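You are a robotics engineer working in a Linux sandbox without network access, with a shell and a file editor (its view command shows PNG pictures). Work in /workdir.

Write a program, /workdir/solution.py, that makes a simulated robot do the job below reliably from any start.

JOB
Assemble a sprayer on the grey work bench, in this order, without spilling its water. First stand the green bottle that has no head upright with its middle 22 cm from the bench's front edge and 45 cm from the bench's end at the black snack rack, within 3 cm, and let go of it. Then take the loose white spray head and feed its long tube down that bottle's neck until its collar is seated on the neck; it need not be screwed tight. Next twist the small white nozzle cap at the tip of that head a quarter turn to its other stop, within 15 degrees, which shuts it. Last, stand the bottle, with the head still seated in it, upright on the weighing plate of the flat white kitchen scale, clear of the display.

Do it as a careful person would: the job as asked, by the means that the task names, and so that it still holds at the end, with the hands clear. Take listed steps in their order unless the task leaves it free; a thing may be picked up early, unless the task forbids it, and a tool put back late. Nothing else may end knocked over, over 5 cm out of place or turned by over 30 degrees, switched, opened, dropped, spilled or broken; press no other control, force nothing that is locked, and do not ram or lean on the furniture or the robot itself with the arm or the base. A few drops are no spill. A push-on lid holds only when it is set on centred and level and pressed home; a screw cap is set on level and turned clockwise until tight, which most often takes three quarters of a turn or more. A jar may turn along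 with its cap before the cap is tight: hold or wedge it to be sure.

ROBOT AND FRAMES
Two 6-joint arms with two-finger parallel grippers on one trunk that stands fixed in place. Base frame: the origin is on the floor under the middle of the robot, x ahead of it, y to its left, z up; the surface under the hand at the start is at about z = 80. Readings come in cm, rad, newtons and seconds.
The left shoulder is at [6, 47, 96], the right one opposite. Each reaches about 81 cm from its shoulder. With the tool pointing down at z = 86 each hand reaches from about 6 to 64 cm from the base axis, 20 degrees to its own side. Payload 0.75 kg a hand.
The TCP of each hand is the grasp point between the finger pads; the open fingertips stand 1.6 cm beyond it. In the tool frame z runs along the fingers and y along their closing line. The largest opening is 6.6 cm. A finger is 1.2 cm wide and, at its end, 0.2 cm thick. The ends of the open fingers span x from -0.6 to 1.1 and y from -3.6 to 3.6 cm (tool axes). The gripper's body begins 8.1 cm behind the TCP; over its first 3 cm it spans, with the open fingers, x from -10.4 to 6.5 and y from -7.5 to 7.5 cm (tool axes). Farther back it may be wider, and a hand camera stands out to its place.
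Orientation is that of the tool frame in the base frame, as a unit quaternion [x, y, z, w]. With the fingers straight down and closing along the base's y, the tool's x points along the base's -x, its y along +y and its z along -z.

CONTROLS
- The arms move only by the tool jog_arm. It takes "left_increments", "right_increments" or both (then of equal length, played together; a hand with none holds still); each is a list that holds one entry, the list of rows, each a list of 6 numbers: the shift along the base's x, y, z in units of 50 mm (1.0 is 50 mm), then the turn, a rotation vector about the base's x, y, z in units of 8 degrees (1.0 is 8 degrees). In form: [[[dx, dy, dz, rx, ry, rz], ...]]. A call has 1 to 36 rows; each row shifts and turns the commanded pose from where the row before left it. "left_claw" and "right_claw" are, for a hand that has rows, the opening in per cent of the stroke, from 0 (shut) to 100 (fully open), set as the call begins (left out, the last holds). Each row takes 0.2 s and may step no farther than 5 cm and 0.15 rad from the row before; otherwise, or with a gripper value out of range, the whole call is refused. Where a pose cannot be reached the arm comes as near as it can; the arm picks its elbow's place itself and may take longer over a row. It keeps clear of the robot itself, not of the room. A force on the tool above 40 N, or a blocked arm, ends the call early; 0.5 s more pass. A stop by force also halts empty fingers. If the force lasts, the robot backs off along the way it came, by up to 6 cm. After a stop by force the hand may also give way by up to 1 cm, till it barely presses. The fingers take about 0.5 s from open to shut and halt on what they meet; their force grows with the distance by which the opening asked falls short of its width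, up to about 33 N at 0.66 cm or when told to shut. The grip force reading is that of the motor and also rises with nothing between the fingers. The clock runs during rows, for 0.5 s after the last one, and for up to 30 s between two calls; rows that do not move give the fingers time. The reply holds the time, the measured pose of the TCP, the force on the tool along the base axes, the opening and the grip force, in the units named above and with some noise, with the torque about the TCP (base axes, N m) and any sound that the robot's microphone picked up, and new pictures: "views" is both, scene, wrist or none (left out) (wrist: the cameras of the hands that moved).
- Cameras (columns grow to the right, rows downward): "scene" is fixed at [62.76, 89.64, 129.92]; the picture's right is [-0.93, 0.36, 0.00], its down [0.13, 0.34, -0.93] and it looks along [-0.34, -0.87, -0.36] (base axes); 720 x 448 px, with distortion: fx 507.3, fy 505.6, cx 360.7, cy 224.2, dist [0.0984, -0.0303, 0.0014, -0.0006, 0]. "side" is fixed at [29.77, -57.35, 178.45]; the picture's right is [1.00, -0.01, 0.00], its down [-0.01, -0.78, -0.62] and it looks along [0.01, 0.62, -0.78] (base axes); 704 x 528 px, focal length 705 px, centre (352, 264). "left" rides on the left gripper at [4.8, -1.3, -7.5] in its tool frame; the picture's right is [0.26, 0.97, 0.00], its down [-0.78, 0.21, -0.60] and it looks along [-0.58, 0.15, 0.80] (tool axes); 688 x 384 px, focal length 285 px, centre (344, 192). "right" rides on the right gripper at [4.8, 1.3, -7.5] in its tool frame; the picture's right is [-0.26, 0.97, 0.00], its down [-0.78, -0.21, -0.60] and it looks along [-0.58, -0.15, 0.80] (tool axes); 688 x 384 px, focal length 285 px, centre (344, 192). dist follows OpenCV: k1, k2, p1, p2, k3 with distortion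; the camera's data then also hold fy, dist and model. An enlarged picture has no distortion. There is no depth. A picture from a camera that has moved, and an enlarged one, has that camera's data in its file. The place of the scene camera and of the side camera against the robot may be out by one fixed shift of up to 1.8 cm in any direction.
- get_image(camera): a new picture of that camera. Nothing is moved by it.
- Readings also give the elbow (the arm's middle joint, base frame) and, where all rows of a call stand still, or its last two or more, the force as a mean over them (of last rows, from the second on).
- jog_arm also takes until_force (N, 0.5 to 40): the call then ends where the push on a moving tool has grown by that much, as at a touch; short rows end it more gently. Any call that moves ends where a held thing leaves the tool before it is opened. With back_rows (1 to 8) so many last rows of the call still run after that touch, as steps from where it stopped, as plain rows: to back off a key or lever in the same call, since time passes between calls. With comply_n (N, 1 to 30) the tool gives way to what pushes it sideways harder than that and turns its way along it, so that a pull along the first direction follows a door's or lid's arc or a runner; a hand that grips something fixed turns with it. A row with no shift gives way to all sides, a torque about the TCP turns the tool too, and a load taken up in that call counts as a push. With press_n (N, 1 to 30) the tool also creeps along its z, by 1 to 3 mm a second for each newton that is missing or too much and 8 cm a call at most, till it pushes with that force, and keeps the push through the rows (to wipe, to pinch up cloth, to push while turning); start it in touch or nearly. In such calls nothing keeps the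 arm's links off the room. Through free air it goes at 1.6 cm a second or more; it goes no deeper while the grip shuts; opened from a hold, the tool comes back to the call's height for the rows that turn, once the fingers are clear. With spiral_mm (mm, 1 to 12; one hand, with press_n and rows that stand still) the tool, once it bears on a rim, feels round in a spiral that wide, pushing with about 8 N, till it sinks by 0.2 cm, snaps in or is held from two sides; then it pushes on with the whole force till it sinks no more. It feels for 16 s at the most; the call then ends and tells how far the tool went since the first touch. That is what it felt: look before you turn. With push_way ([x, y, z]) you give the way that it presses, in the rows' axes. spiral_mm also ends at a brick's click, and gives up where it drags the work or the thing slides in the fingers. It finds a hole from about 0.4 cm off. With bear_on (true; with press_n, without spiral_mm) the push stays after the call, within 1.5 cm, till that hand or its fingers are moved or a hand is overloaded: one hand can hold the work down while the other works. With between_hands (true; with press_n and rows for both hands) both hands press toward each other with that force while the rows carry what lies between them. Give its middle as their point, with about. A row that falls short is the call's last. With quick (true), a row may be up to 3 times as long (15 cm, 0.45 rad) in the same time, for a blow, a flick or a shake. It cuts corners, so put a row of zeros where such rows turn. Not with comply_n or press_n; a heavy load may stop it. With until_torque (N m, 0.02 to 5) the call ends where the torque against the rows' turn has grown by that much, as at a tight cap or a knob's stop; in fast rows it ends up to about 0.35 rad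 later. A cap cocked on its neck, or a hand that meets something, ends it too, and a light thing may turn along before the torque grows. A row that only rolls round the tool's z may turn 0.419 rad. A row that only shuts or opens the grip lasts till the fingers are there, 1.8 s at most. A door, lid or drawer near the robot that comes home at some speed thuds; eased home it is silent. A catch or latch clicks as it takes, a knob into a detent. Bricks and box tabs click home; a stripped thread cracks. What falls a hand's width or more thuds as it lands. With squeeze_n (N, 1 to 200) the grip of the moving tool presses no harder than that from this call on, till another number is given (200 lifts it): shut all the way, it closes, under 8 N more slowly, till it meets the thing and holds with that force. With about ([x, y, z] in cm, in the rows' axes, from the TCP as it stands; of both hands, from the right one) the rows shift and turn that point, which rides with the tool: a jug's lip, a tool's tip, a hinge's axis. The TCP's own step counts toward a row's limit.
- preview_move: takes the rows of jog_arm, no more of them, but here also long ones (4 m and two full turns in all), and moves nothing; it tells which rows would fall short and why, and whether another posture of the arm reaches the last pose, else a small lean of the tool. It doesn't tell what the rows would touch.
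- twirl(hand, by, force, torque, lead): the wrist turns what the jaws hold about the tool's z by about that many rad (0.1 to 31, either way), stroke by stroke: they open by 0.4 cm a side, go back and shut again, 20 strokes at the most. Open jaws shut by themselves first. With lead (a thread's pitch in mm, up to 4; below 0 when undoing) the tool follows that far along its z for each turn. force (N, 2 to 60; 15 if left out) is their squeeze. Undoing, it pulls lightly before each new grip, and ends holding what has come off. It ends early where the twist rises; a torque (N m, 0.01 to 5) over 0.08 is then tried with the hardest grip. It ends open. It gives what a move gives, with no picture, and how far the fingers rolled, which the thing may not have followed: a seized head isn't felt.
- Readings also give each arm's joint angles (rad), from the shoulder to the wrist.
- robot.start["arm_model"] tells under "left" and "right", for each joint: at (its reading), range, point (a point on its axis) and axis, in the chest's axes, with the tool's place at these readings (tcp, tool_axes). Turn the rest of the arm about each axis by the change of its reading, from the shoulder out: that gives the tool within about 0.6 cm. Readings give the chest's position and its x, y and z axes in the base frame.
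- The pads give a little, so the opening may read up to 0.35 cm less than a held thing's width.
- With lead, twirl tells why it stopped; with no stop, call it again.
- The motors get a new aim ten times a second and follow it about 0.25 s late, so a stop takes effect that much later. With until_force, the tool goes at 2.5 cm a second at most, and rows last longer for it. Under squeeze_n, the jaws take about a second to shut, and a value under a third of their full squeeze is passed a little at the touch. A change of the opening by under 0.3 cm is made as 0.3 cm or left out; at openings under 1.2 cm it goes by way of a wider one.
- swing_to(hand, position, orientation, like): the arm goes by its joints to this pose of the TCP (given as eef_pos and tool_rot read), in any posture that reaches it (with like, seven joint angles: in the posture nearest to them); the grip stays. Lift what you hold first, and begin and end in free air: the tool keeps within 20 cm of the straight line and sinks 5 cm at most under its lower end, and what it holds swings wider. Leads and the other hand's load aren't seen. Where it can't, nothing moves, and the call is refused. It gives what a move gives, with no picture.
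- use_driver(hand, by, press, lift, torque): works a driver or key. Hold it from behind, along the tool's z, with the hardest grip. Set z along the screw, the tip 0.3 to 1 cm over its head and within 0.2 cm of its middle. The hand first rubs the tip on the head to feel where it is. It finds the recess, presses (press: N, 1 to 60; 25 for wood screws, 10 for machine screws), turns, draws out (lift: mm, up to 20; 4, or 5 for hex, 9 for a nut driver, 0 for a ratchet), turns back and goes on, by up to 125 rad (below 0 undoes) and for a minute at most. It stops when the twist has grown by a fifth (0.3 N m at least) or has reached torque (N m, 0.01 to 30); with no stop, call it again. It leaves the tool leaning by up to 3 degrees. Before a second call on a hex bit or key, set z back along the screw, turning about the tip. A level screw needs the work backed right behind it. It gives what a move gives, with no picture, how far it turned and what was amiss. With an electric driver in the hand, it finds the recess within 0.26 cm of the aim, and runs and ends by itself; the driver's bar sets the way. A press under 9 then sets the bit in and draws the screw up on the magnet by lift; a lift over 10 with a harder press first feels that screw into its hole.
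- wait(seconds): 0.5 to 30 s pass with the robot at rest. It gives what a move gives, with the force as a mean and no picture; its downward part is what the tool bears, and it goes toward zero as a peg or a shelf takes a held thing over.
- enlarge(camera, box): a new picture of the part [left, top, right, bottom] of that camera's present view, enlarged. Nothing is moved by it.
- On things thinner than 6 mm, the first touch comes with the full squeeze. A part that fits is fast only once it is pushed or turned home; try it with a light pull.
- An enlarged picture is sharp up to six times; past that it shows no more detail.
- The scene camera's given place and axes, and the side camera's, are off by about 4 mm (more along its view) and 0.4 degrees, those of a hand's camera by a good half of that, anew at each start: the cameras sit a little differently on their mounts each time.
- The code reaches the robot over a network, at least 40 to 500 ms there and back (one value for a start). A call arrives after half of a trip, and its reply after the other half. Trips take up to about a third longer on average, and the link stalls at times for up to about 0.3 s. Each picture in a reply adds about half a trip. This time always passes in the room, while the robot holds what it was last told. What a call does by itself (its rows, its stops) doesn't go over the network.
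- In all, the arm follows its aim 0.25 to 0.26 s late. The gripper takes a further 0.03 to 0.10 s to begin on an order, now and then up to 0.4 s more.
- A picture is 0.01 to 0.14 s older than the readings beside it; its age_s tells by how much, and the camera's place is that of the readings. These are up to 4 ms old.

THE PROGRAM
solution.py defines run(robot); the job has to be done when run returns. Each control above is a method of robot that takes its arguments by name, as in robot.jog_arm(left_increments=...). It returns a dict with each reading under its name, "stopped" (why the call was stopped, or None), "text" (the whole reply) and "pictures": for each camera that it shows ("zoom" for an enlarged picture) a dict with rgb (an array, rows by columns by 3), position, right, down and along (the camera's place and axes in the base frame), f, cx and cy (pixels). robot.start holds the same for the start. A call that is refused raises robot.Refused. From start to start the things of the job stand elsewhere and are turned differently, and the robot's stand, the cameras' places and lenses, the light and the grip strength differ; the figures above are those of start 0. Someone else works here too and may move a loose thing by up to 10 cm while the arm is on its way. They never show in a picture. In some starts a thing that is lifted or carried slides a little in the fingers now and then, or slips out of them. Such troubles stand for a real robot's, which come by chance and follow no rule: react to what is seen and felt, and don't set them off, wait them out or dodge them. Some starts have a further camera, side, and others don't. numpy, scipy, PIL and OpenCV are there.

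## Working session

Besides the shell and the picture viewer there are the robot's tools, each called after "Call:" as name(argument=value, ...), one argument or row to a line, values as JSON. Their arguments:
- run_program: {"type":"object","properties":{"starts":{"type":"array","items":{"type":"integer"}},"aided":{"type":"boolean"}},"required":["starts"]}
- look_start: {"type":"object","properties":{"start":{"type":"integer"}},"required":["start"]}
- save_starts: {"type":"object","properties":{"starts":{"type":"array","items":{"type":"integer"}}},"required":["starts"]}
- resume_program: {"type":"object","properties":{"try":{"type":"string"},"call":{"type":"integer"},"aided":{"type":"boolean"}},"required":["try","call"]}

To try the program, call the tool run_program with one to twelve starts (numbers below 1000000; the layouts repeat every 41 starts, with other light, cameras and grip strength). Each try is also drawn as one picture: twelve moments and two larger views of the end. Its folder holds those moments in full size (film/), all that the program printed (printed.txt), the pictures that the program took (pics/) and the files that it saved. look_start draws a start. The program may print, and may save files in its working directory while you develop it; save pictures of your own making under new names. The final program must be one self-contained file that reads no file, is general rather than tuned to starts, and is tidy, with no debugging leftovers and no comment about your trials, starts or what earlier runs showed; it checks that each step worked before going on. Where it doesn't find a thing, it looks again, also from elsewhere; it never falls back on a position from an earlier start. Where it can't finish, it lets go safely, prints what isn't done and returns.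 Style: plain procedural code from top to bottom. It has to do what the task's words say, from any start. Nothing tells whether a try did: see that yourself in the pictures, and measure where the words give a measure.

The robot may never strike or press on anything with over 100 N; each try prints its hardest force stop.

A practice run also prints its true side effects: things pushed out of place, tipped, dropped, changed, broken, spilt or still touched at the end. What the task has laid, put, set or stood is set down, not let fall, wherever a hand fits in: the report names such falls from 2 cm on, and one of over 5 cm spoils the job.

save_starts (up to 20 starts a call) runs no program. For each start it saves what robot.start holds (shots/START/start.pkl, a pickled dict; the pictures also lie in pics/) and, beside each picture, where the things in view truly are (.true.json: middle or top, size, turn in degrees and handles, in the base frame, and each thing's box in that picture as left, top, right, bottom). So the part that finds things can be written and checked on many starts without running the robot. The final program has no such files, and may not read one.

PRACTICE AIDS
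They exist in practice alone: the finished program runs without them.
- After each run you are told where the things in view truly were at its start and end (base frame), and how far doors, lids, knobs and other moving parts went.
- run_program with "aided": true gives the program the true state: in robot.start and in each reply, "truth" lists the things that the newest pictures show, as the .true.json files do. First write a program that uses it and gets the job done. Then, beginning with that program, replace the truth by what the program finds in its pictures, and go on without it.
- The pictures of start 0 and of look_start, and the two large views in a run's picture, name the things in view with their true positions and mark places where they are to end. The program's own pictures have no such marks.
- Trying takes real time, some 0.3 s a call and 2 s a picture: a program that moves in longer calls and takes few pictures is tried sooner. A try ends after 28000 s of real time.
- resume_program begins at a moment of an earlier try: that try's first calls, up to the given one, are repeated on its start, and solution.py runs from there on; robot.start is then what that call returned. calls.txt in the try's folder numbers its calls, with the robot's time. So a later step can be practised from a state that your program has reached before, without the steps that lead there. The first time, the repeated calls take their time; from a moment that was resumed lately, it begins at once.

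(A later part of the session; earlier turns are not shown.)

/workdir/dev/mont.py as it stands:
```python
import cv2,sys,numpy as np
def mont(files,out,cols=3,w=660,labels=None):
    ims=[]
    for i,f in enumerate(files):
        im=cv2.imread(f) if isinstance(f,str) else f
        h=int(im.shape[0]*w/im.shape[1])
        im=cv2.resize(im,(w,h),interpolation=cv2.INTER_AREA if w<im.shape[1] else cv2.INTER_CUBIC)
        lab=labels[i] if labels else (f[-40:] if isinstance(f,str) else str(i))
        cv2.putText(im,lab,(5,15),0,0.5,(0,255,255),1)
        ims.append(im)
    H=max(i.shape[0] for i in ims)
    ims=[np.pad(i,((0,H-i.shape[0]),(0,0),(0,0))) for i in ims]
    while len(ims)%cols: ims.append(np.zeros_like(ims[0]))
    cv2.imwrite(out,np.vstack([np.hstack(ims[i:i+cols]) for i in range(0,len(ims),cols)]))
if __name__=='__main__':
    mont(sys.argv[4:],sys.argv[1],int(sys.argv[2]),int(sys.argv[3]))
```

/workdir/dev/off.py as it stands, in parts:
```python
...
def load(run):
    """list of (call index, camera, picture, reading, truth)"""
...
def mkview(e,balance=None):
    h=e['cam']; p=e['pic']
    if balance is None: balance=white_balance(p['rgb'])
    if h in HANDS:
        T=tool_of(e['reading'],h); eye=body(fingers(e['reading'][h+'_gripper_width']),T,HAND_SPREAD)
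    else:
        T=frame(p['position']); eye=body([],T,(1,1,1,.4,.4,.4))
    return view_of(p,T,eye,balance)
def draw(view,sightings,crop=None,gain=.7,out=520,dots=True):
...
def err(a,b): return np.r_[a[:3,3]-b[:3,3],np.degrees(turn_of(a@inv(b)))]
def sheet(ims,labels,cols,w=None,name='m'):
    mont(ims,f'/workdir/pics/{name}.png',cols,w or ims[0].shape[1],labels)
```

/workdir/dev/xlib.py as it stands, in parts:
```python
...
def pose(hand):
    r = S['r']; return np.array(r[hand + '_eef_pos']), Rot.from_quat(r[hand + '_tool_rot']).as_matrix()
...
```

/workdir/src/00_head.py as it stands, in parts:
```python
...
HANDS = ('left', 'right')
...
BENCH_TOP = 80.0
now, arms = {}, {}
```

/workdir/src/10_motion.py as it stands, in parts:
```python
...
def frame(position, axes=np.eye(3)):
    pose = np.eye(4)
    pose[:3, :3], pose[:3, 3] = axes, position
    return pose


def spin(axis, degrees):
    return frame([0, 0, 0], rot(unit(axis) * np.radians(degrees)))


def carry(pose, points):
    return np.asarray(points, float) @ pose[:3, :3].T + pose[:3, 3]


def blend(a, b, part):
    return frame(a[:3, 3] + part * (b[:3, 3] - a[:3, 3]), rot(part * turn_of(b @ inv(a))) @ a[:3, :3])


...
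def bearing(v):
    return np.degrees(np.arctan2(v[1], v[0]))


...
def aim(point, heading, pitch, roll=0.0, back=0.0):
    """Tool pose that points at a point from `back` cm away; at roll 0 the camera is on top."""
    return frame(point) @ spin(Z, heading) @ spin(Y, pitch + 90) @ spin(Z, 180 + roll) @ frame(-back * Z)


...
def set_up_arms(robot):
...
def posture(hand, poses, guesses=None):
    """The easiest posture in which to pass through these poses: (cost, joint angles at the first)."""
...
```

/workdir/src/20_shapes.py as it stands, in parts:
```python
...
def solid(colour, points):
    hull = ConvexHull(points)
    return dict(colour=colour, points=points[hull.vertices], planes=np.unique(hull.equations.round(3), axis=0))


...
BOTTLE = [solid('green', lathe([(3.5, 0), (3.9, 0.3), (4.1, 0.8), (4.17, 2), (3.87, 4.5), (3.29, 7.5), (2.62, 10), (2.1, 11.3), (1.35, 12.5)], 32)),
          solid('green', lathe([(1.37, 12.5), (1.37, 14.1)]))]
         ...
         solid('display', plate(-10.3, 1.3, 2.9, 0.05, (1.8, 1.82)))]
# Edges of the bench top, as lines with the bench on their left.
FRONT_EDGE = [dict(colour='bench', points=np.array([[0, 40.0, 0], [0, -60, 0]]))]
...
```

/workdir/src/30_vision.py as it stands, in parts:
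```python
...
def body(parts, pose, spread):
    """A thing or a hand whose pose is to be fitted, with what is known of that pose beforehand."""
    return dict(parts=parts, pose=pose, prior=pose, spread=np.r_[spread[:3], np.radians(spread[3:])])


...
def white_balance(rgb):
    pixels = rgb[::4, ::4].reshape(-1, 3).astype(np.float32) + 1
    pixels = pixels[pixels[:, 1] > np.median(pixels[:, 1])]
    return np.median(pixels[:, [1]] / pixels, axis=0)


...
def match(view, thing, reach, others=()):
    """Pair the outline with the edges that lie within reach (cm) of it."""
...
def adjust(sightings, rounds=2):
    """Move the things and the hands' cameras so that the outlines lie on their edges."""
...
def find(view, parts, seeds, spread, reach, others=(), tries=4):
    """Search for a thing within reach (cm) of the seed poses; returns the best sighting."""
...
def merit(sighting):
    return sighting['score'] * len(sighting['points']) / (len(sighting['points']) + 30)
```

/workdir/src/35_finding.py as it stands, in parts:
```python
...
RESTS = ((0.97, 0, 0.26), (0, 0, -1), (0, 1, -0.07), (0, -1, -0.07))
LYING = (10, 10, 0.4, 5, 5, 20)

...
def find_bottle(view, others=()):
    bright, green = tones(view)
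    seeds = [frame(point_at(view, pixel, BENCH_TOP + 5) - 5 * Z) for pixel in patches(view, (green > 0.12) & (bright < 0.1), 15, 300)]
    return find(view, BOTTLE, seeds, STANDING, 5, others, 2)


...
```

View /workdir/pics/m.png

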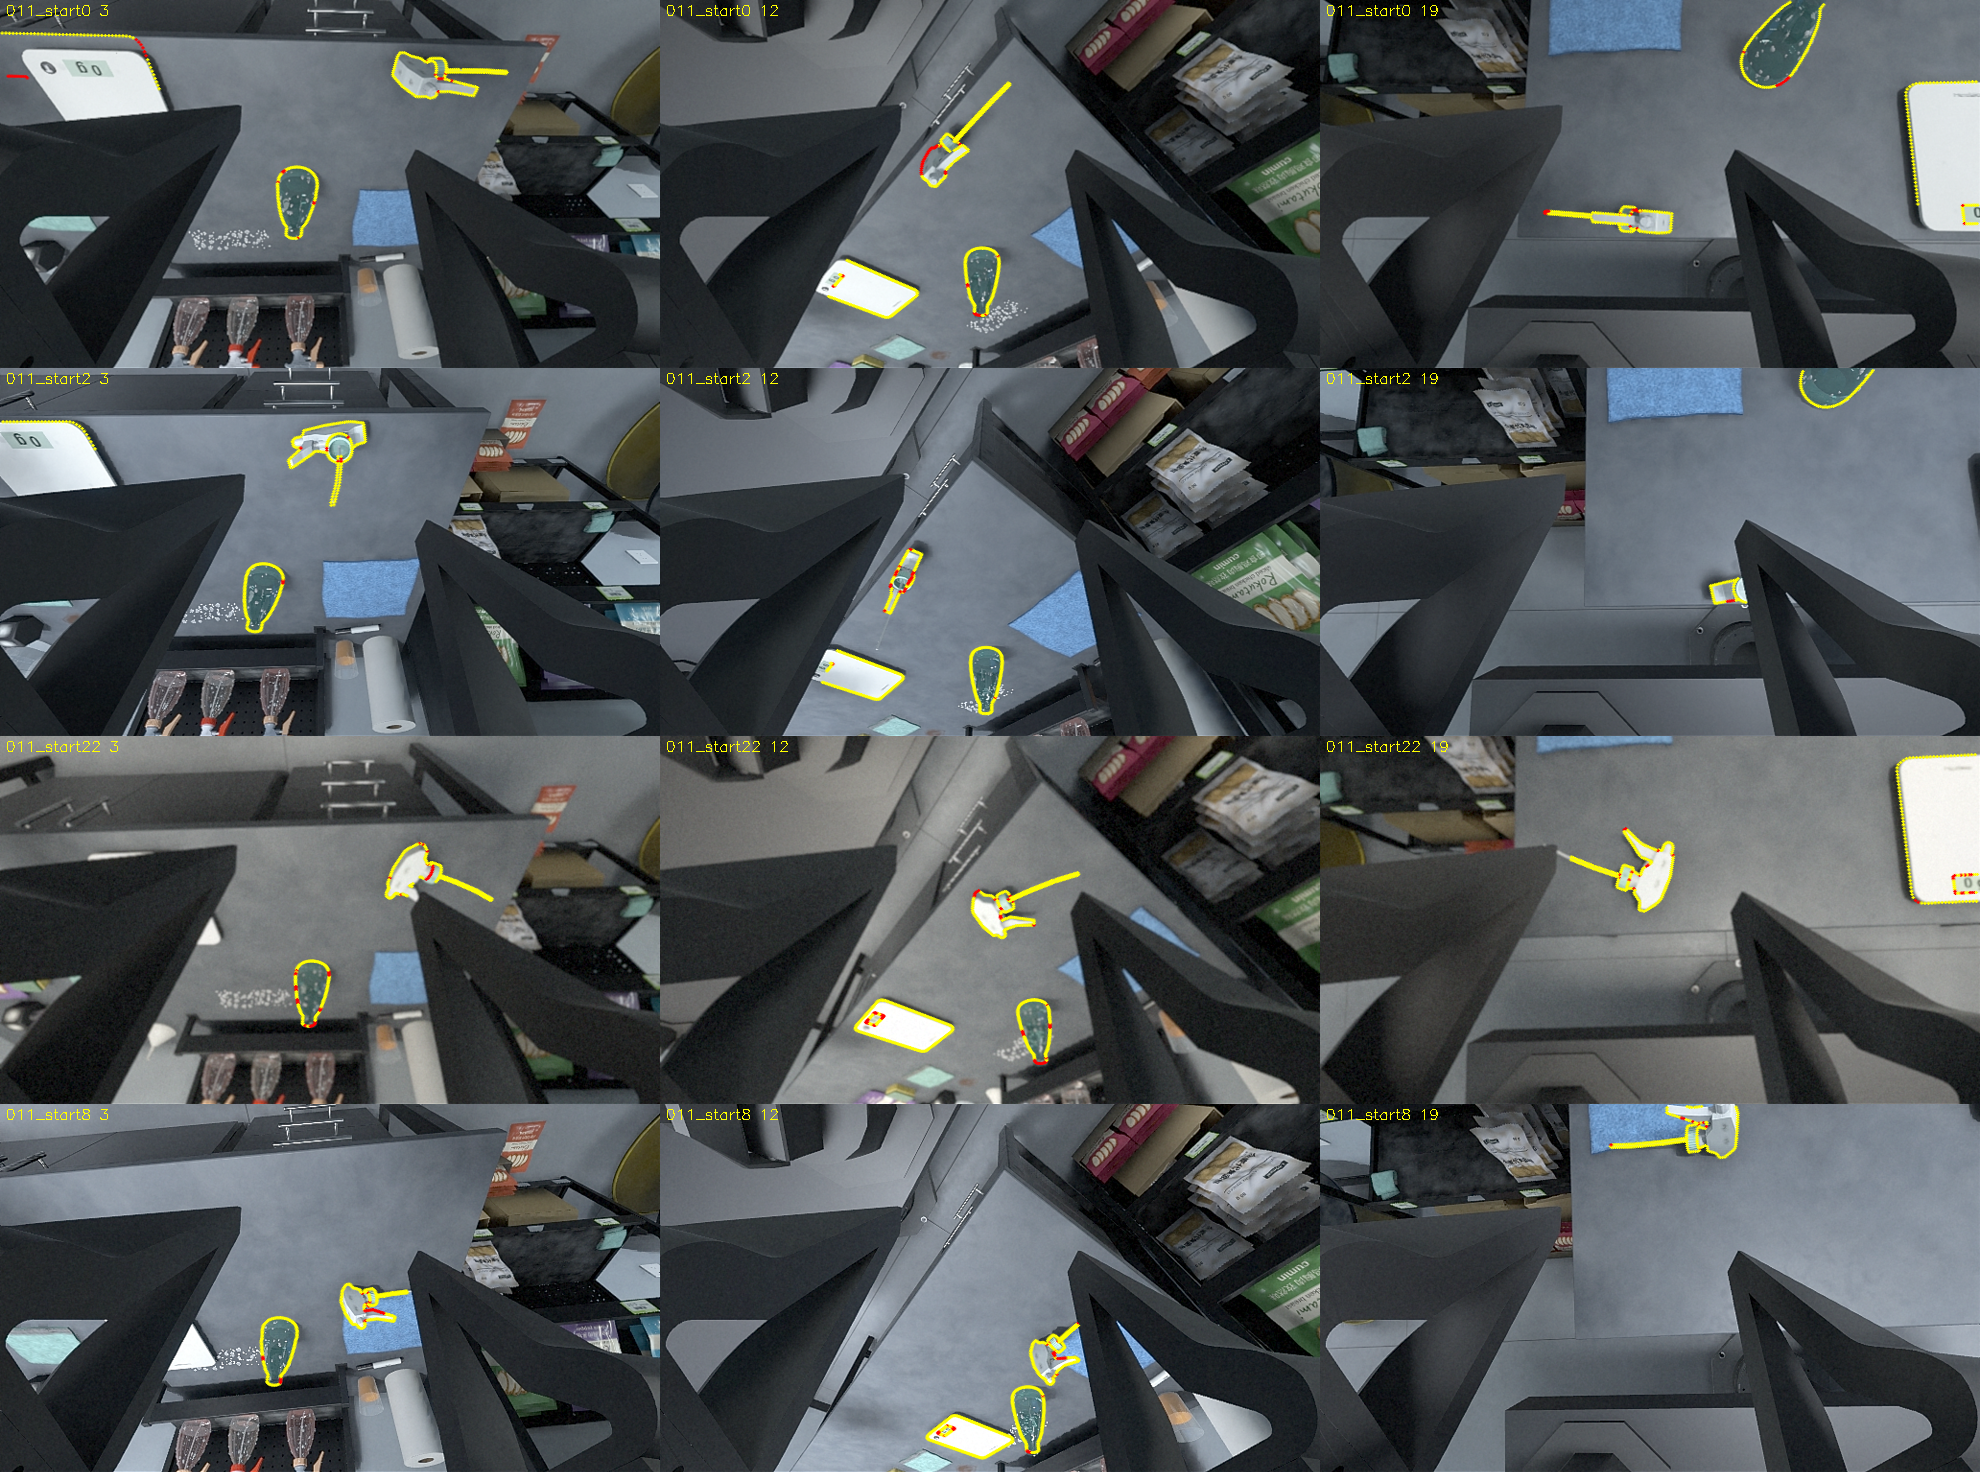

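```bash
cd /workdir && python3 - <<'E'
s=open('/workdir/src/20_shapes.py').read()
a=s.index("# Edges of the bench top")
s=s[:a]+'''# An edge of the bench top runs along y, with the bench toward +x.
EDGE = [dict(colour='bench', points=np.array([[0, 40.0, 0], [0, -40, 0]]))]

'''
open('/workdir/src/20_shapes.py','w').write(s)
s=open('/workdir/src/35_finding.py').read()
s=s.replace("return find(view, BOTTLE, seeds, STANDING,","return find(view, BOTTLE, seeds, UPRIGHT,")
s=s.replace("LYING = (","UPRIGHT = (10, 10, 0.05, 0.2, 0.2, 0.01)\nLYING = (")
s+='''
def find_edge(view, middle, heading):
    """The long edge of the bench that passes within 15 cm of a point, with the bench toward this heading."""
    guess = frame(middle) @ spin(Z, heading)
    seeds = [guess @ frame(shift * X) @ spin(Z, turn) for shift in range(-15, 16, 3) for turn in range(-8, 9, 2)]
    best = find(view, EDGE, seeds, (10, 10, 0.05, 0.1, 0.1, 3), 1.5)
    if best['score'] > 0:
        # The rim's lower edge lies just outside the top's: take the innermost clear line.
        lines = [dict(best['thing'], pose=best['thing']['pose'] @ frame(shift * X)) for shift in np.arange(3, -0.1, -0.2)]
        line = next(line for line in lines if match(view, line, 0.1)['score'] >= 0.7 * best['score'] or line is lines[-1])
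        line['prior'] = line['pose']
        best = fit([view], [line], (0.2, 0.2, 0.2))[0]
    return best

'''
open('/workdir/src/35_finding.py','w').write(s)
E
cat > dev/t5.py <<'E'
exec(open('/workdir/dev/off.py').read())
ims=[];lab=[]
for run in ['011_start0','011_start2','011_start22','011_start8']:
    E=[e for e in load(run) if e['cam']=='left']; T=E[-1]['truth']
    S={}
    for k in (1,5,10):
        if k>=len(E): k=len(E)-1
        e=E[k]; v=mkview(e); ss=[]
        for name,fn in (('bottle',find_bottle),('front',lambda v:find_edge(v,[28,15,80],0)),('end',lambda v:find_edge(v,[55,50,80],-90)),('scale',find_scale),('head',find_head)):
            v['eye']['pose']=v['eye']['prior']; s=fn(v)
            print(name,'%.2f %d'%(s['score'],len(s['points'])),end=' | ')
            if merit(s)>.3 and not(name=='end' and k!=5) and not (name in('scale','head') and merit(s)<.55): S.setdefault(name,[]).append(s); ss.append(s)
        print()
        v['eye']['pose']=v['eye']['prior']
        if k!=len(E)-1: ims.append((v,ss)); lab.append(run)
    for use in (['bottle','front','end'],['bottle','front','end','scale'],['bottle','front','end','scale','head']):
      for ks in (2,3):
        al=[];B={}
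        eyes=[id(s['view']) for s in S['front']][:ks]
        for n in use:
            for s in S.get(n,[]):
                if id(s['view']) not in eyes: continue
                p=s['thing']['prior'] if n in('front','end') else s['thing']['pose']
                if n in ('front','end'): p=frame(p[:3,3])@spin(Z,0 if n=='front' else -90)
                if n not in B: B[n]=dict(s['thing'],pose=p,prior=p)
                s['view']['eye']['pose']=s['view']['eye']['prior']
                al.append(dict(s,thing=B[n]))
        adjust(al,25)
        b=B['bottle']['pose']; f=B['front']['pose']; en=B['end']['pose']
        spot=np.linalg.solve([f[:2,0],en[:2,0]],[f[:2,0]@f[:2,3]+22,en[:2,0]@en[:2,3]+45])
        print(run,len(use),ks,'bottle',(b-T['bottle'])[:2,3],'spot',spot-(T['corner'][:2]+[22,-45]),'yaw %.1f %.1f'%(bearing(f[:,0]),bearing(en[:,0])+90),[err(s['view']['eye']['pose'],s['view']['eye']['prior']).round(1) for s in S['front'][:2]])
    for i in (-2,-1): ims[i]=draw(ims[i][0],[s for s in al if s['view'] is ims[i][0]],out=900)
sheet(ims,lab,2)
E
python3 dev/t5.py
```

```text
bottle 0.62 119 | front 0.90 147 | end 0.24 84 | scale 0.67 64 | head 0.82 185 | 
bottle 0.55 130 | front 0.89 87 | end 0.81 68 | scale 0.89 127 | head 0.73 174 | 
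bottle 0.68 120 | front 0.72 68 | end 0.63 47 | scale 0.96 38 | head 0.82 99 | 
011_start0 3 2 bottle [ 0.5  -1.51] spot [ 0.03 -0.67] yaw -1.0 -1.0 [array([-0. , -0.4,  0.1,  0.1, -3.6,  0.2]), array([-0. ,  0.4,  0.2,  2.5, -0.3,  0.6])]
011_start0 3 3 bottle [ 0.61 -0.45] spot [0.3  0.17] yaw -0.5 -0.4 [array([ 0.3,  0. ,  0.1,  0.4, -3.4,  0.8]), array([-0.1,  0.7,  0.4,  3. , -0.2,  1.2])]
011_start0 4 2 bottle [ 0.18 -1.21] spot [-0.19 -0.54] yaw -1.0 -0.9 [array([-0. , -0.3,  0.2,  0.2, -3.2,  0.3]), array([0. , 0.3, 0.5, 2.9, 0.2, 0.7])]
011_start0 4 3 bottle [ 0.42 -0.31] spot [0.18 0.18] yaw -0.3 -0.2 [array([ 0.3,  0.1,  0.1,  0.5, -3.2,  1. ]), array([-0. ,  0.7,  0.5,  2.9,  0.4,  1.3])]
011_start0 5 2 bottle [-0.1  -1.21] spot [-0.35 -0.74] yaw -1.0 -0.9 [array([ 0. , -0.1,  0.2, -0. , -3. ,  0.2]), array([-0. ,  0.1,  0.4,  2.9,  0.4,  0.6])]
011_start0 5 3 bottle [-0.07 -0.34] spot [-0.18 -0.1 ] yaw -0.5 -0.3 [array([ 0.2,  0.2,  0.2,  0.3, -2.8,  0.8]), array([-0.1,  0.5,  0.3,  2.8,  0.6,  1.1])]
bottle 0.69 124 | front 0.82 148 | end 0.63 97 | scale 0.94 30 | head 0.72 169 | 
bottle 0.71 136 | front 0.74 106 | end 0.57 64 | scale 0.91 121 | head 0.55 111 | 
bottle 0.75 138 | front 0.86 68 | end 0.86 53 | scale 0.00 0 | head 0.71 139 | 
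011_start2 3 2 bottle [-0.05 -1.01] spot [-0.28 -0.73] yaw -0.5 -0.3 [array([ 0.2, -0.2, -0. , -1.6, -2.1, -1.4]), array([-0.2,  0.2,  0. ,  2.4,  0.2, -0.9])]
011_start2 3 3 bottle [ 0.52 -0.44] spot [ 0.25 -0.19] yaw 0.0 0.2 [array([ 0.4, -0.1, -0.1, -1.4, -2.4, -0.9]), array([-0.2,  0.5,  0.1,  2.5,  0.1, -0.4])]
011_start2 4 2 bottle [-0.16 -0.91] spot [-0.34 -0.7 ] yaw -0.5 -0.4 [array([ 0.2, -0.2, -0. , -1.5, -2. , -1.4]), array([-0.2,  0.2,  0.1,  2.6,  0.2, -1. ])]
011_start2 4 3 bottle [ 0.46 -0.4 ] spot [ 0.21 -0.18] yaw -0.0 0.2 [array([ 0.4, -0. , -0.1, -1.4, -2.3, -0.9]), array([-0.2,  0.5,  0.2,  2.6,  0.2, -0.4])]
011_start2 5 2 bottle [-0.05 -0.89] spot [-0.23 -0.69] yaw -0.5 -0.3 [array([ 0.2, -0.1, -0.2, -1.6, -2.2, -1.4]), array([-0.2,  0.1,  0.1,  2.6,  0.2, -0.9])]
011_start2 5 3 bottle [ 0.36 -0.4 ] spot [ 0.11 -0.18] yaw -0.1 0.1 [array([ 0.1, -0.1, -0.4, -1.2, -2.7, -0.9]), array([-0.2,  0.5,  0.2,  2.6,  0.2, -0.5])]
bottle 0.36 128 | front 0.86 103 | end 0.24 56 | scale 0.00 0 | head 0.63 180 | 
bottle 0.43 135 | front 0.82 150 | end 0.79 88 | scale 0.72 191 | head 0.62 223 | 
bottle 0.49 87 | front 0.89 61 | end 0.52 46 | scale 0.93 56 | head 0.69 186 | 
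011_start22 3 2 bottle [ 2.37 -1.13] spot [1.11 0.09] yaw 0.7 0.6 [array([ 0.1,  0. ,  0. ,  0.2, -1.3, -0.5]), array([-0.1,  0. ,  0. ,  0.8, -1.9, -1.1])]
011_start22 3 3 bottle [1.36 0.17] spot [0.67 0.81] yaw 0.6 0.7 [array([ 0. ,  0. ,  0. ,  0.3, -0.8, -0.6]), array([-0.2,  0.3,  0.2,  1.3, -1.4, -1. ])]
011_start22 4 2 bottle [1.   0.36] spot [0.66 0.63] yaw 0.6 0.8 [array([ 0. ,  0. ,  0. ,  0.3, -0.8, -0.6]), array([-0. , -0. ,  0.1,  1.5, -1.2, -0.9])]
011_start22 4 3 bottle [0.36 0.43] spot [0.2  0.56] yaw 0.4 0.6 [array([ 0. ,  0. ,  0. ,  0.3, -0.2, -0.8]), array([-0.2,  0.1,  0.1,  1.4, -1. , -1.1])]
011_start22 5 2 bottle [1.   0.36] spot [0.66 0.63] yaw 0.6 0.8 [array([ 0. ,  0. ,  0. ,  0.3, -0.8, -0.6]), array([-0. , -0. ,  0.1,  1.5, -1.2, -0.9])]
011_start22 5 3 bottle [0.28 0.42] spot [0.2  0.49] yaw 0.4 0.6 [array([ 0. ,  0. ,  0. ,  0.3, -0.2, -0.7]), array([-0.2,  0. , -0. ,  1.4, -1. , -1.1])]
bottle 0.62 125 | front 0.86 150 | end 0.28 76 | scale 0.00 0 | head 0.67 189 | 
bottle 0.64 136 | front 0.73 150 | end 0.59 75 | scale 0.78 190 | head 0.66 169 | 
bottle 0.71 131 | front 0.83 67 | end 0.75 49 | scale 0.82 95 | head 0.74 212 | 
011_start8 3 2 bottle [ 0.88 -1.28] spot [ 0.32 -0.82] yaw 0.5 0.4 [array([ 0.5,  0.3, -0.3,  1.8, -1.8, -3.8]), array([-0.5, -0.3, -0.1,  1.4,  2.3, -4. ])]
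011_start8 3 3 bottle [ 0.42 -0.78] spot [ 0.19 -0.69] yaw 0.6 0.6 [array([ 0.5,  0.4, -0.3,  2.2, -1.5, -3.6]), array([-0.5, -0.3, -0.1,  1.5,  2.6, -3.9])]
011_start8 4 2 bottle [ 0.32 -0.55] spot [ 0.13 -0.56] yaw 0.6 0.7 [array([ 0.5,  0.4, -0.3,  2.4, -1.5, -3.6]), array([-0.5, -0.4,  0.3,  1.9,  2.9, -3.8])]
011_start8 4 3 bottle [-0.33 -0.67] spot [-0.34 -0.7 ] yaw 0.1 0.3 [array([ 0.4,  0.5, -0.2,  2.6, -1.2, -4. ]), array([-0.7, -0.5,  0. ,  2.1,  2.6, -4.2])]
011_start8 5 2 bottle [ 0.02 -0.43] spot [-0.02 -0.55] yaw 0.4 0.5 [array([ 0.5,  0.3, -0.1,  2.8, -1.2, -3.6]), array([-0.5, -0.3,  0. ,  1.7,  2.8, -4. ])]
011_start8 5 3 bottle [-0.34 -0.61] spot [-0.33 -0.71] yaw 0.2 0.3 [array([ 0.4,  0.6, -0.3,  2.4, -1.2, -4. ]), array([-0.7, -0.5, -0.3,  1.9,  2.6, -4.2])]
```

```bash
cd /workdir && cat > dev/t6.py <<'E'
exec(open('/workdir/dev/off.py').read())
ims=[];lab=[]
for run in ['007_start3','010_start3']:
    E=[e for e in load(run) if e['cam'] in HANDS and not e['zoom']]
    bal={h:white_balance([e for e in load('007_start3') if e['cam']==h][0]['pic']['rgb']) for h in HANDS}
    for k,e in enumerate(E):
        if run[2]=='7' and k in (2,4,6,7,8): names=['bottle'] if k<6 else ['head']
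        elif run[2]=='7' and k in (10,12,13): names=['bottle','head']
        elif run[2]=='0' and k in (4,6,8,12,14,15): names=['sprayer']
        else: continue
        v=mkview(e,bal[e['cam']]); ss=[]
        for n in names:
            T=e['truth']; parts=dict(bottle=BOTTLE,head=HEAD).get(n)
            if n=='sprayer': parts=HEAD+[solid('green',p['points']-13.4*Z) for p in BOTTLE]
            t0=T['head' if n=='sprayer' else n]; v['eye']['pose']=v['eye']['prior']
            s=find(v,parts,[t0],(3,3,.3,2,2,2),2.5)
            if len(s['points']):
                print(run,e['i'],e['cam'],n,'%.2f %d'%(s['score'],len(s['points'])),err(s['thing']['pose'],t0).round(1),err(v['eye']['pose'],v['eye']['prior']).round(1))
                ss.append(draw(v,[s],out=500))
        base=draw(v,[],out=500); im=base.copy()
        for i in ss: m=(i!=base).any(-1); im[m]=i[m]
        ims.append(im); lab.append(run+' %d'%e['i'])
sheet(ims,lab,4)
E
python3 dev/t6.py
```

```text
007_start3 3 left bottle 0.67 96 [-0.6 -0.1 -0.1  0.   0.1 -0.1] [ 0.   0.   0.3 -0.9 -0.7  0.2]
007_start3 15 left bottle 0.69 82 [-0.5 -0.1 -0.   0.3  0.2 -0.1] [ 0.   0.   0.1 -0.5 -0.4  0.2]
007_start3 37 left head 0.76 94 [ 0.8 -0.1  0.2 -0.  -0.1  0.2] [-0.   0.  -0.6 -2.5  0.6 -0.1]
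007_start3 42 left head 0.69 82 [ 0.7 -0.   0.2  0.2 -0.1 -0. ] [-0.   0.  -0.6 -2.1  0.6  0.1]
007_start3 46 left head 0.59 59 [ 0.6 -0.   0.2  0.  -0.1 -0. ] [-0.   0.  -0.6 -1.1  0.4  0.1]
007_start3 52 right bottle 0.61 117 [-1.4  1.7 -0.2 -0.9 -1.2  0.2] [ 0.  -0.   0.5  4.   1.1 -0.7]
007_start3 52 right head 0.88 64 [-2.4 -0.1 -0.1 -0.4 -0.8 -0.2] [ 0.1  0.   0.2  2.   1.4 -0.1]
007_start3 68 right bottle 0.59 116 [-1.5  1.2 -0.2 -0.5 -1.2  0.1] [ 0.  -0.   0.4  3.2  1.1 -0.4]
007_start3 68 right head 0.57 147 [-2.  -0.4 -0.1  0.7 -1.   0.4] [ 0.1  0.   0.3  0.6  1.3 -0.9]
007_start3 79 right bottle 0.53 114 [-1.5  1.  -0.2  0.  -1.2 -0. ] [ 0.  -0.   0.5  2.7  1.1 -0.3]
007_start3 79 right head 0.56 170 [-1.5  0.7 -0.1 -0.9 -1.2  1.3] [ 0.  -0.   0.2  2.9  1.5 -2.4]
010_start3 23 left sprayer 0.65 149 [-0.9 -0.4 -0.  -0.1 -0.  -0.9] [ 0.   0.   0.1 -0.  -0.1  1.5]
010_start3 27 left sprayer 0.74 71 [-1.   0.1 -0.  -0.8 -0.2 -0.9] [ 0.  -0.   0.1  1.1  0.1  1.4]
010_start3 38 left sprayer 0.51 130 [-1.4 -0.6  0.   0.3 -0.1  0.6] [ 0.   0.  -0.1 -0.2  0.2 -0.8]
010_start3 53 right sprayer 0.51 129 [-0.9 -0.  -0.2  0.6 -0.4  1.5] [ 0.   0.   0.5 -0.9  0.8 -2.4]
```

View /workdir/pics/m.png

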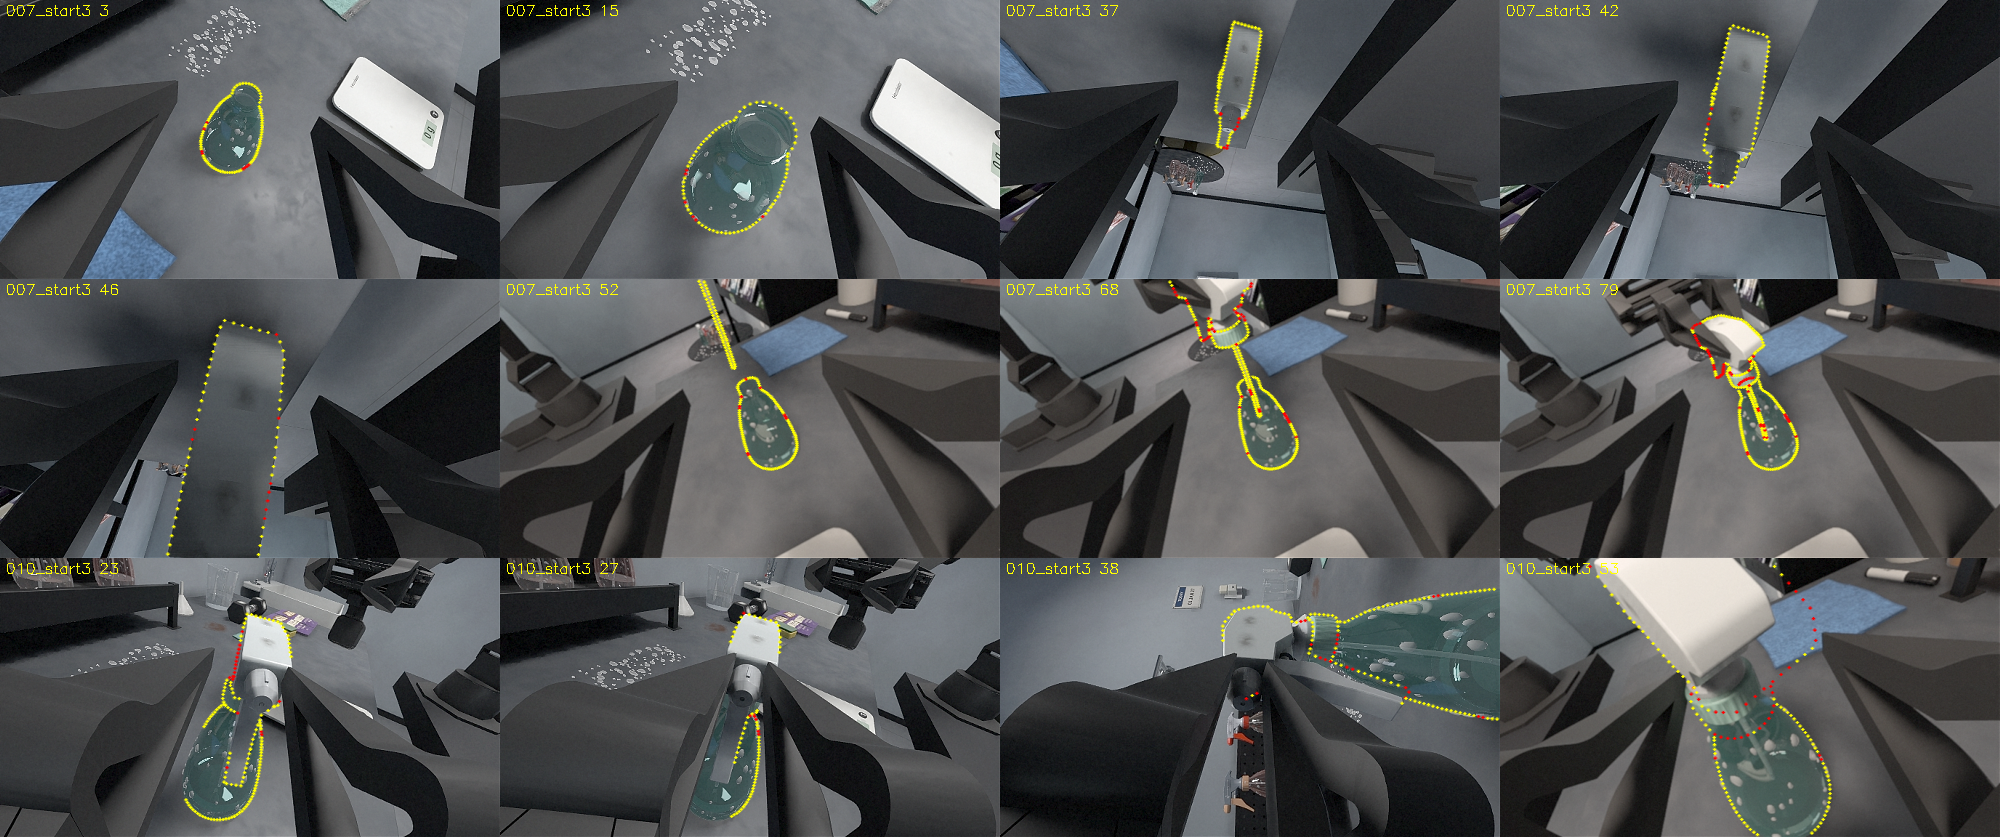

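```bash
cd /workdir && cat > src/38_planning.py <<'E'

# ---------------------------------------------------------------- planning moves

# The hand and wrist behind the fingertips, as balls: x, y, z in the tool frame and radius.
BALLS = np.array([[0.7, -4.3, -4.5, 1.8], [0.7, 4.3, -4.5, 1.8], [0, -4.8, -10.3, 2.7], [0, 4.8, -10.3, 2.7],
                  [4, 0, -9.5, 2.7], [-7.6, 0, -10.5, 2.8], [0, 0, -13, 4.5], [0, 0, -20, 5]])
FREE_AIR = BENCH_TOP + 33


def backed(pose, distance):
    return pose @ frame(-distance * Z)


def lifted(pose, height):
    return frame(height * Z) @ pose


def raised(pose, level=FREE_AIR):
    return lifted(pose, max(0.0, level - pose[2, 3]))


def outward(hand, point):
    """The heading from a hand's shoulder to a point."""
    return bearing(point - arms[hand]['point'][0])


def clearance(pose, obstacles):
    """The least gap (cm) between the hand at this pose and the obstacles."""
    gaps = [np.inf]
    for thing in obstacles:
        middles = carry(inv(thing['pose']) @ pose, BALLS[:, :3])
        gaps += [((middles @ part['planes'][:, :3].T + part['planes'][:, 3]).max(1) - BALLS[:, 3]).min() for part in thing['parts']]
    return min(gaps)


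def effort(hand, path, obstacles, guesses=None):
    """How hard it is to take the hand along a path (inf if it can't be done), and the joint angles to begin with."""
    room = min(clearance(blend(a, b, part), obstacles) for a, b in zip(path, path[1:] + path[-1:]) for part in (0, 0.25, 0.5, 0.75))
    if room < 0.7:
        return np.inf, None
    cost, angles = posture(hand, path, guesses)
    return cost + max(0, 3 - room) ** 2 / 2, angles


def easiest(hand, paths, obstacles, guesses=None):
    """The cost of the easiest of these paths, that path and the joint angles to begin with."""
    costs = [effort(hand, path, obstacles, guesses) for path in paths]
    best = int(np.argmin([cost for cost, _ in costs]))
    return costs[best][0], paths[best], costs[best][1]

E
cat >> src/20_shapes.py <<'E'

def block(x, y, z):
    return solid('black', np.array([[a, b, c] for a in x for b in y for c in z], float))


GRIPPER = [block((-2.7, 2.7), (-7.5, 7.5), (-13, -8)), block((-10.4, 6.5), (-2.7, 2.7), (-13, -7.5)), block((-4.5, 4.5), (-4.5, 4.5), (-26, -8))]
# The bench, the snack rack beyond its end and the shelf at its back, from the front corner at that end.
FURNITURE = [block((-60, 90), (-150, 0), (-80, 0)), block((18, 120), (1, 60), (-80, 120)), block((56, 90), (-150, 0), (0, 80))]

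E
cat > dev/t7.py <<'E'
exec(open('/workdir/dev/off.py').read())
class R: pass
r=R(); r.start=pickle.load(open('shots/3/start.pkl','rb')); set_up_arms(r)
def f(c): return '  - ' if c>50 else '%4.1f'%c
azs=range(60,320,15)
for spot in ([44,11,80],[54,1,80]):
    B=np.array(spot,float); room=[body(FURNITURE,frame(B+[-22,45,0]),STANDING)]
    print(spot,'az            ',*['%4d'%a for a in azs])
    def row(name,hand,fn): t=time.time(); print('%-26s'%name,*[f(min(effort(hand,p,room)[0] for p in fn(a+180))) for a in azs],'%.1f'%(time.time()-t))
    for p in (0,15):
        row('L twist p%d'%p,'left',lambda h:[[raised(backed(g,7)),backed(g,7),g,g@spin(Z,100)] for ro in (0,-50,-100,50,100) for g in [aim(B+18.7*Z,h,0,0,7)@spin(Y,p)@spin(Z,ro)]])
    for p in (10,20): row('R hold p%d'%p,'right',lambda h:[[raised(backed(g,8)),backed(g,8),g] for g in [aim(B+14.1*Z,h,p)]])
    for p,z,ro in ((20,18,0),(40,18,0),(60,18,0),(0,14.1,0),(20,14.1,0),(20,14.1,180),(-13,14.1,0)):
        row('L insert p%d z%d r%d'%(p,z,ro),'left',lambda h:[[lifted(g,20),g,backed(g,8),raised(backed(g,8))] for g in [aim(B+z*Z,h,p,ro)]])
E
python3 dev/t7.py
```

```text
[44, 11, 80] az               60   75   90  105  120  135  150  165  180  195  210  225  240  255  270  285  300  315
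L twist p0                  1.9  0.2  0.2  0.2  0.3  0.3  0.2  0.2  0.2  0.2  0.4   -    -    -    -    -    -    -  4.1
L twist p15                 2.9  0.2  0.2  0.2  0.3  2.3  0.3  0.2  0.2  0.2  1.2   -    -    -    -    -    -    -  4.2
R hold p10                   -    -    -    -    -    -    -    -    -   0.5  0.3  0.9  5.2  0.3  0.2  2.8   -    -  0.8
R hold p20                   -    -    -    -    -    -    -    -    -   1.7  0.3  1.5  6.1  0.3  0.2  5.9   -    -  0.8
L insert p20 z18 r0         3.0  0.2  0.2  0.2  0.3   -   0.7  0.3  0.2  0.2  1.8   -    -    -    -    -    -    -  0.8
L insert p40 z18 r0          -   2.4  0.2  0.2  0.3   -   0.7  0.2  0.2  1.6   -    -    -    -    -    -    -    -  0.8
L insert p60 z18 r0          -    -   6.5  3.4  2.1   -   2.5  3.0  5.7   -    -    -    -    -    -    -    -    -  0.8
L insert p0 z14 r0          0.2  0.2  0.2  0.2  0.2   -   0.3  0.3  0.3  0.2  0.2   -    -    -    -    -    -    -  0.7
L insert p20 z14 r0         1.6  0.2  0.2  0.2  0.3   -   0.7  0.3  0.3  0.2  0.6   -    -    -    -    -    -    -  0.8
L insert p20 z14 r180       1.7  0.2  0.3  0.3  0.3  7.2  0.7  0.2  0.2  0.1  0.5   -    -    -    -    -    -    -  0.7
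L insert p-13 z14 r0         -    -    -    -    -    -    -    -    -    -    -    -    -    -    -    -    -    -  0.0
[54, 1, 80] az               60   75   90  105  120  135  150  165  180  195  210  225  240  255  270  285  300  315
L twist p0                   -    -   0.2  0.2  0.2  0.2  0.2  0.2  0.2  3.9   -    -    -    -    -    -    -    -  4.1
L twist p15                  -   5.4  0.2  0.2  0.2  0.2  0.2  0.2  0.2  2.6   -    -    -    -    -    -    -    -  4.2
R hold p10                   -    -    -    -    -    -    -    -   0.4  0.3  0.3   -   0.3  0.2  0.3   -    -    -  0.8
R hold p20                   -    -    -    -    -    -    -    -   1.6  0.3  0.7   -   0.6  0.2  1.5   -    -    -  0.8
L insert p20 z18 r0          -    -    -   3.1  0.5   -   1.1  2.4   -    -    -    -    -    -    -    -    -    -  0.9
L insert p40 z18 r0          -    -    -    -    -    -    -    -    -    -    -    -    -    -    -    -    -    -  0.9
L insert p60 z18 r0          -    -    -    -    -    -    -    -    -    -    -    -    -    -    -    -    -    -  0.9
L insert p0 z14 r0           -    -   1.2  0.2  0.2   -   0.4  0.3  0.7   -    -    -    -    -    -    -    -    -  0.8
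L insert p20 z14 r0          -    -   6.7  0.8  0.5   -   1.1  0.6  5.2   -    -    -    -    -    -    -    -    -  0.8
L insert p20 z14 r180        -    -   6.8  0.9  0.5   -   1.0  0.5  5.1   -    -    -    -    -    -    -    -    -  0.8
L insert p-13 z14 r0         -    -    -    -    -    -    -    -    -    -    -    -    -    -    -    -    -    -  0.0
```

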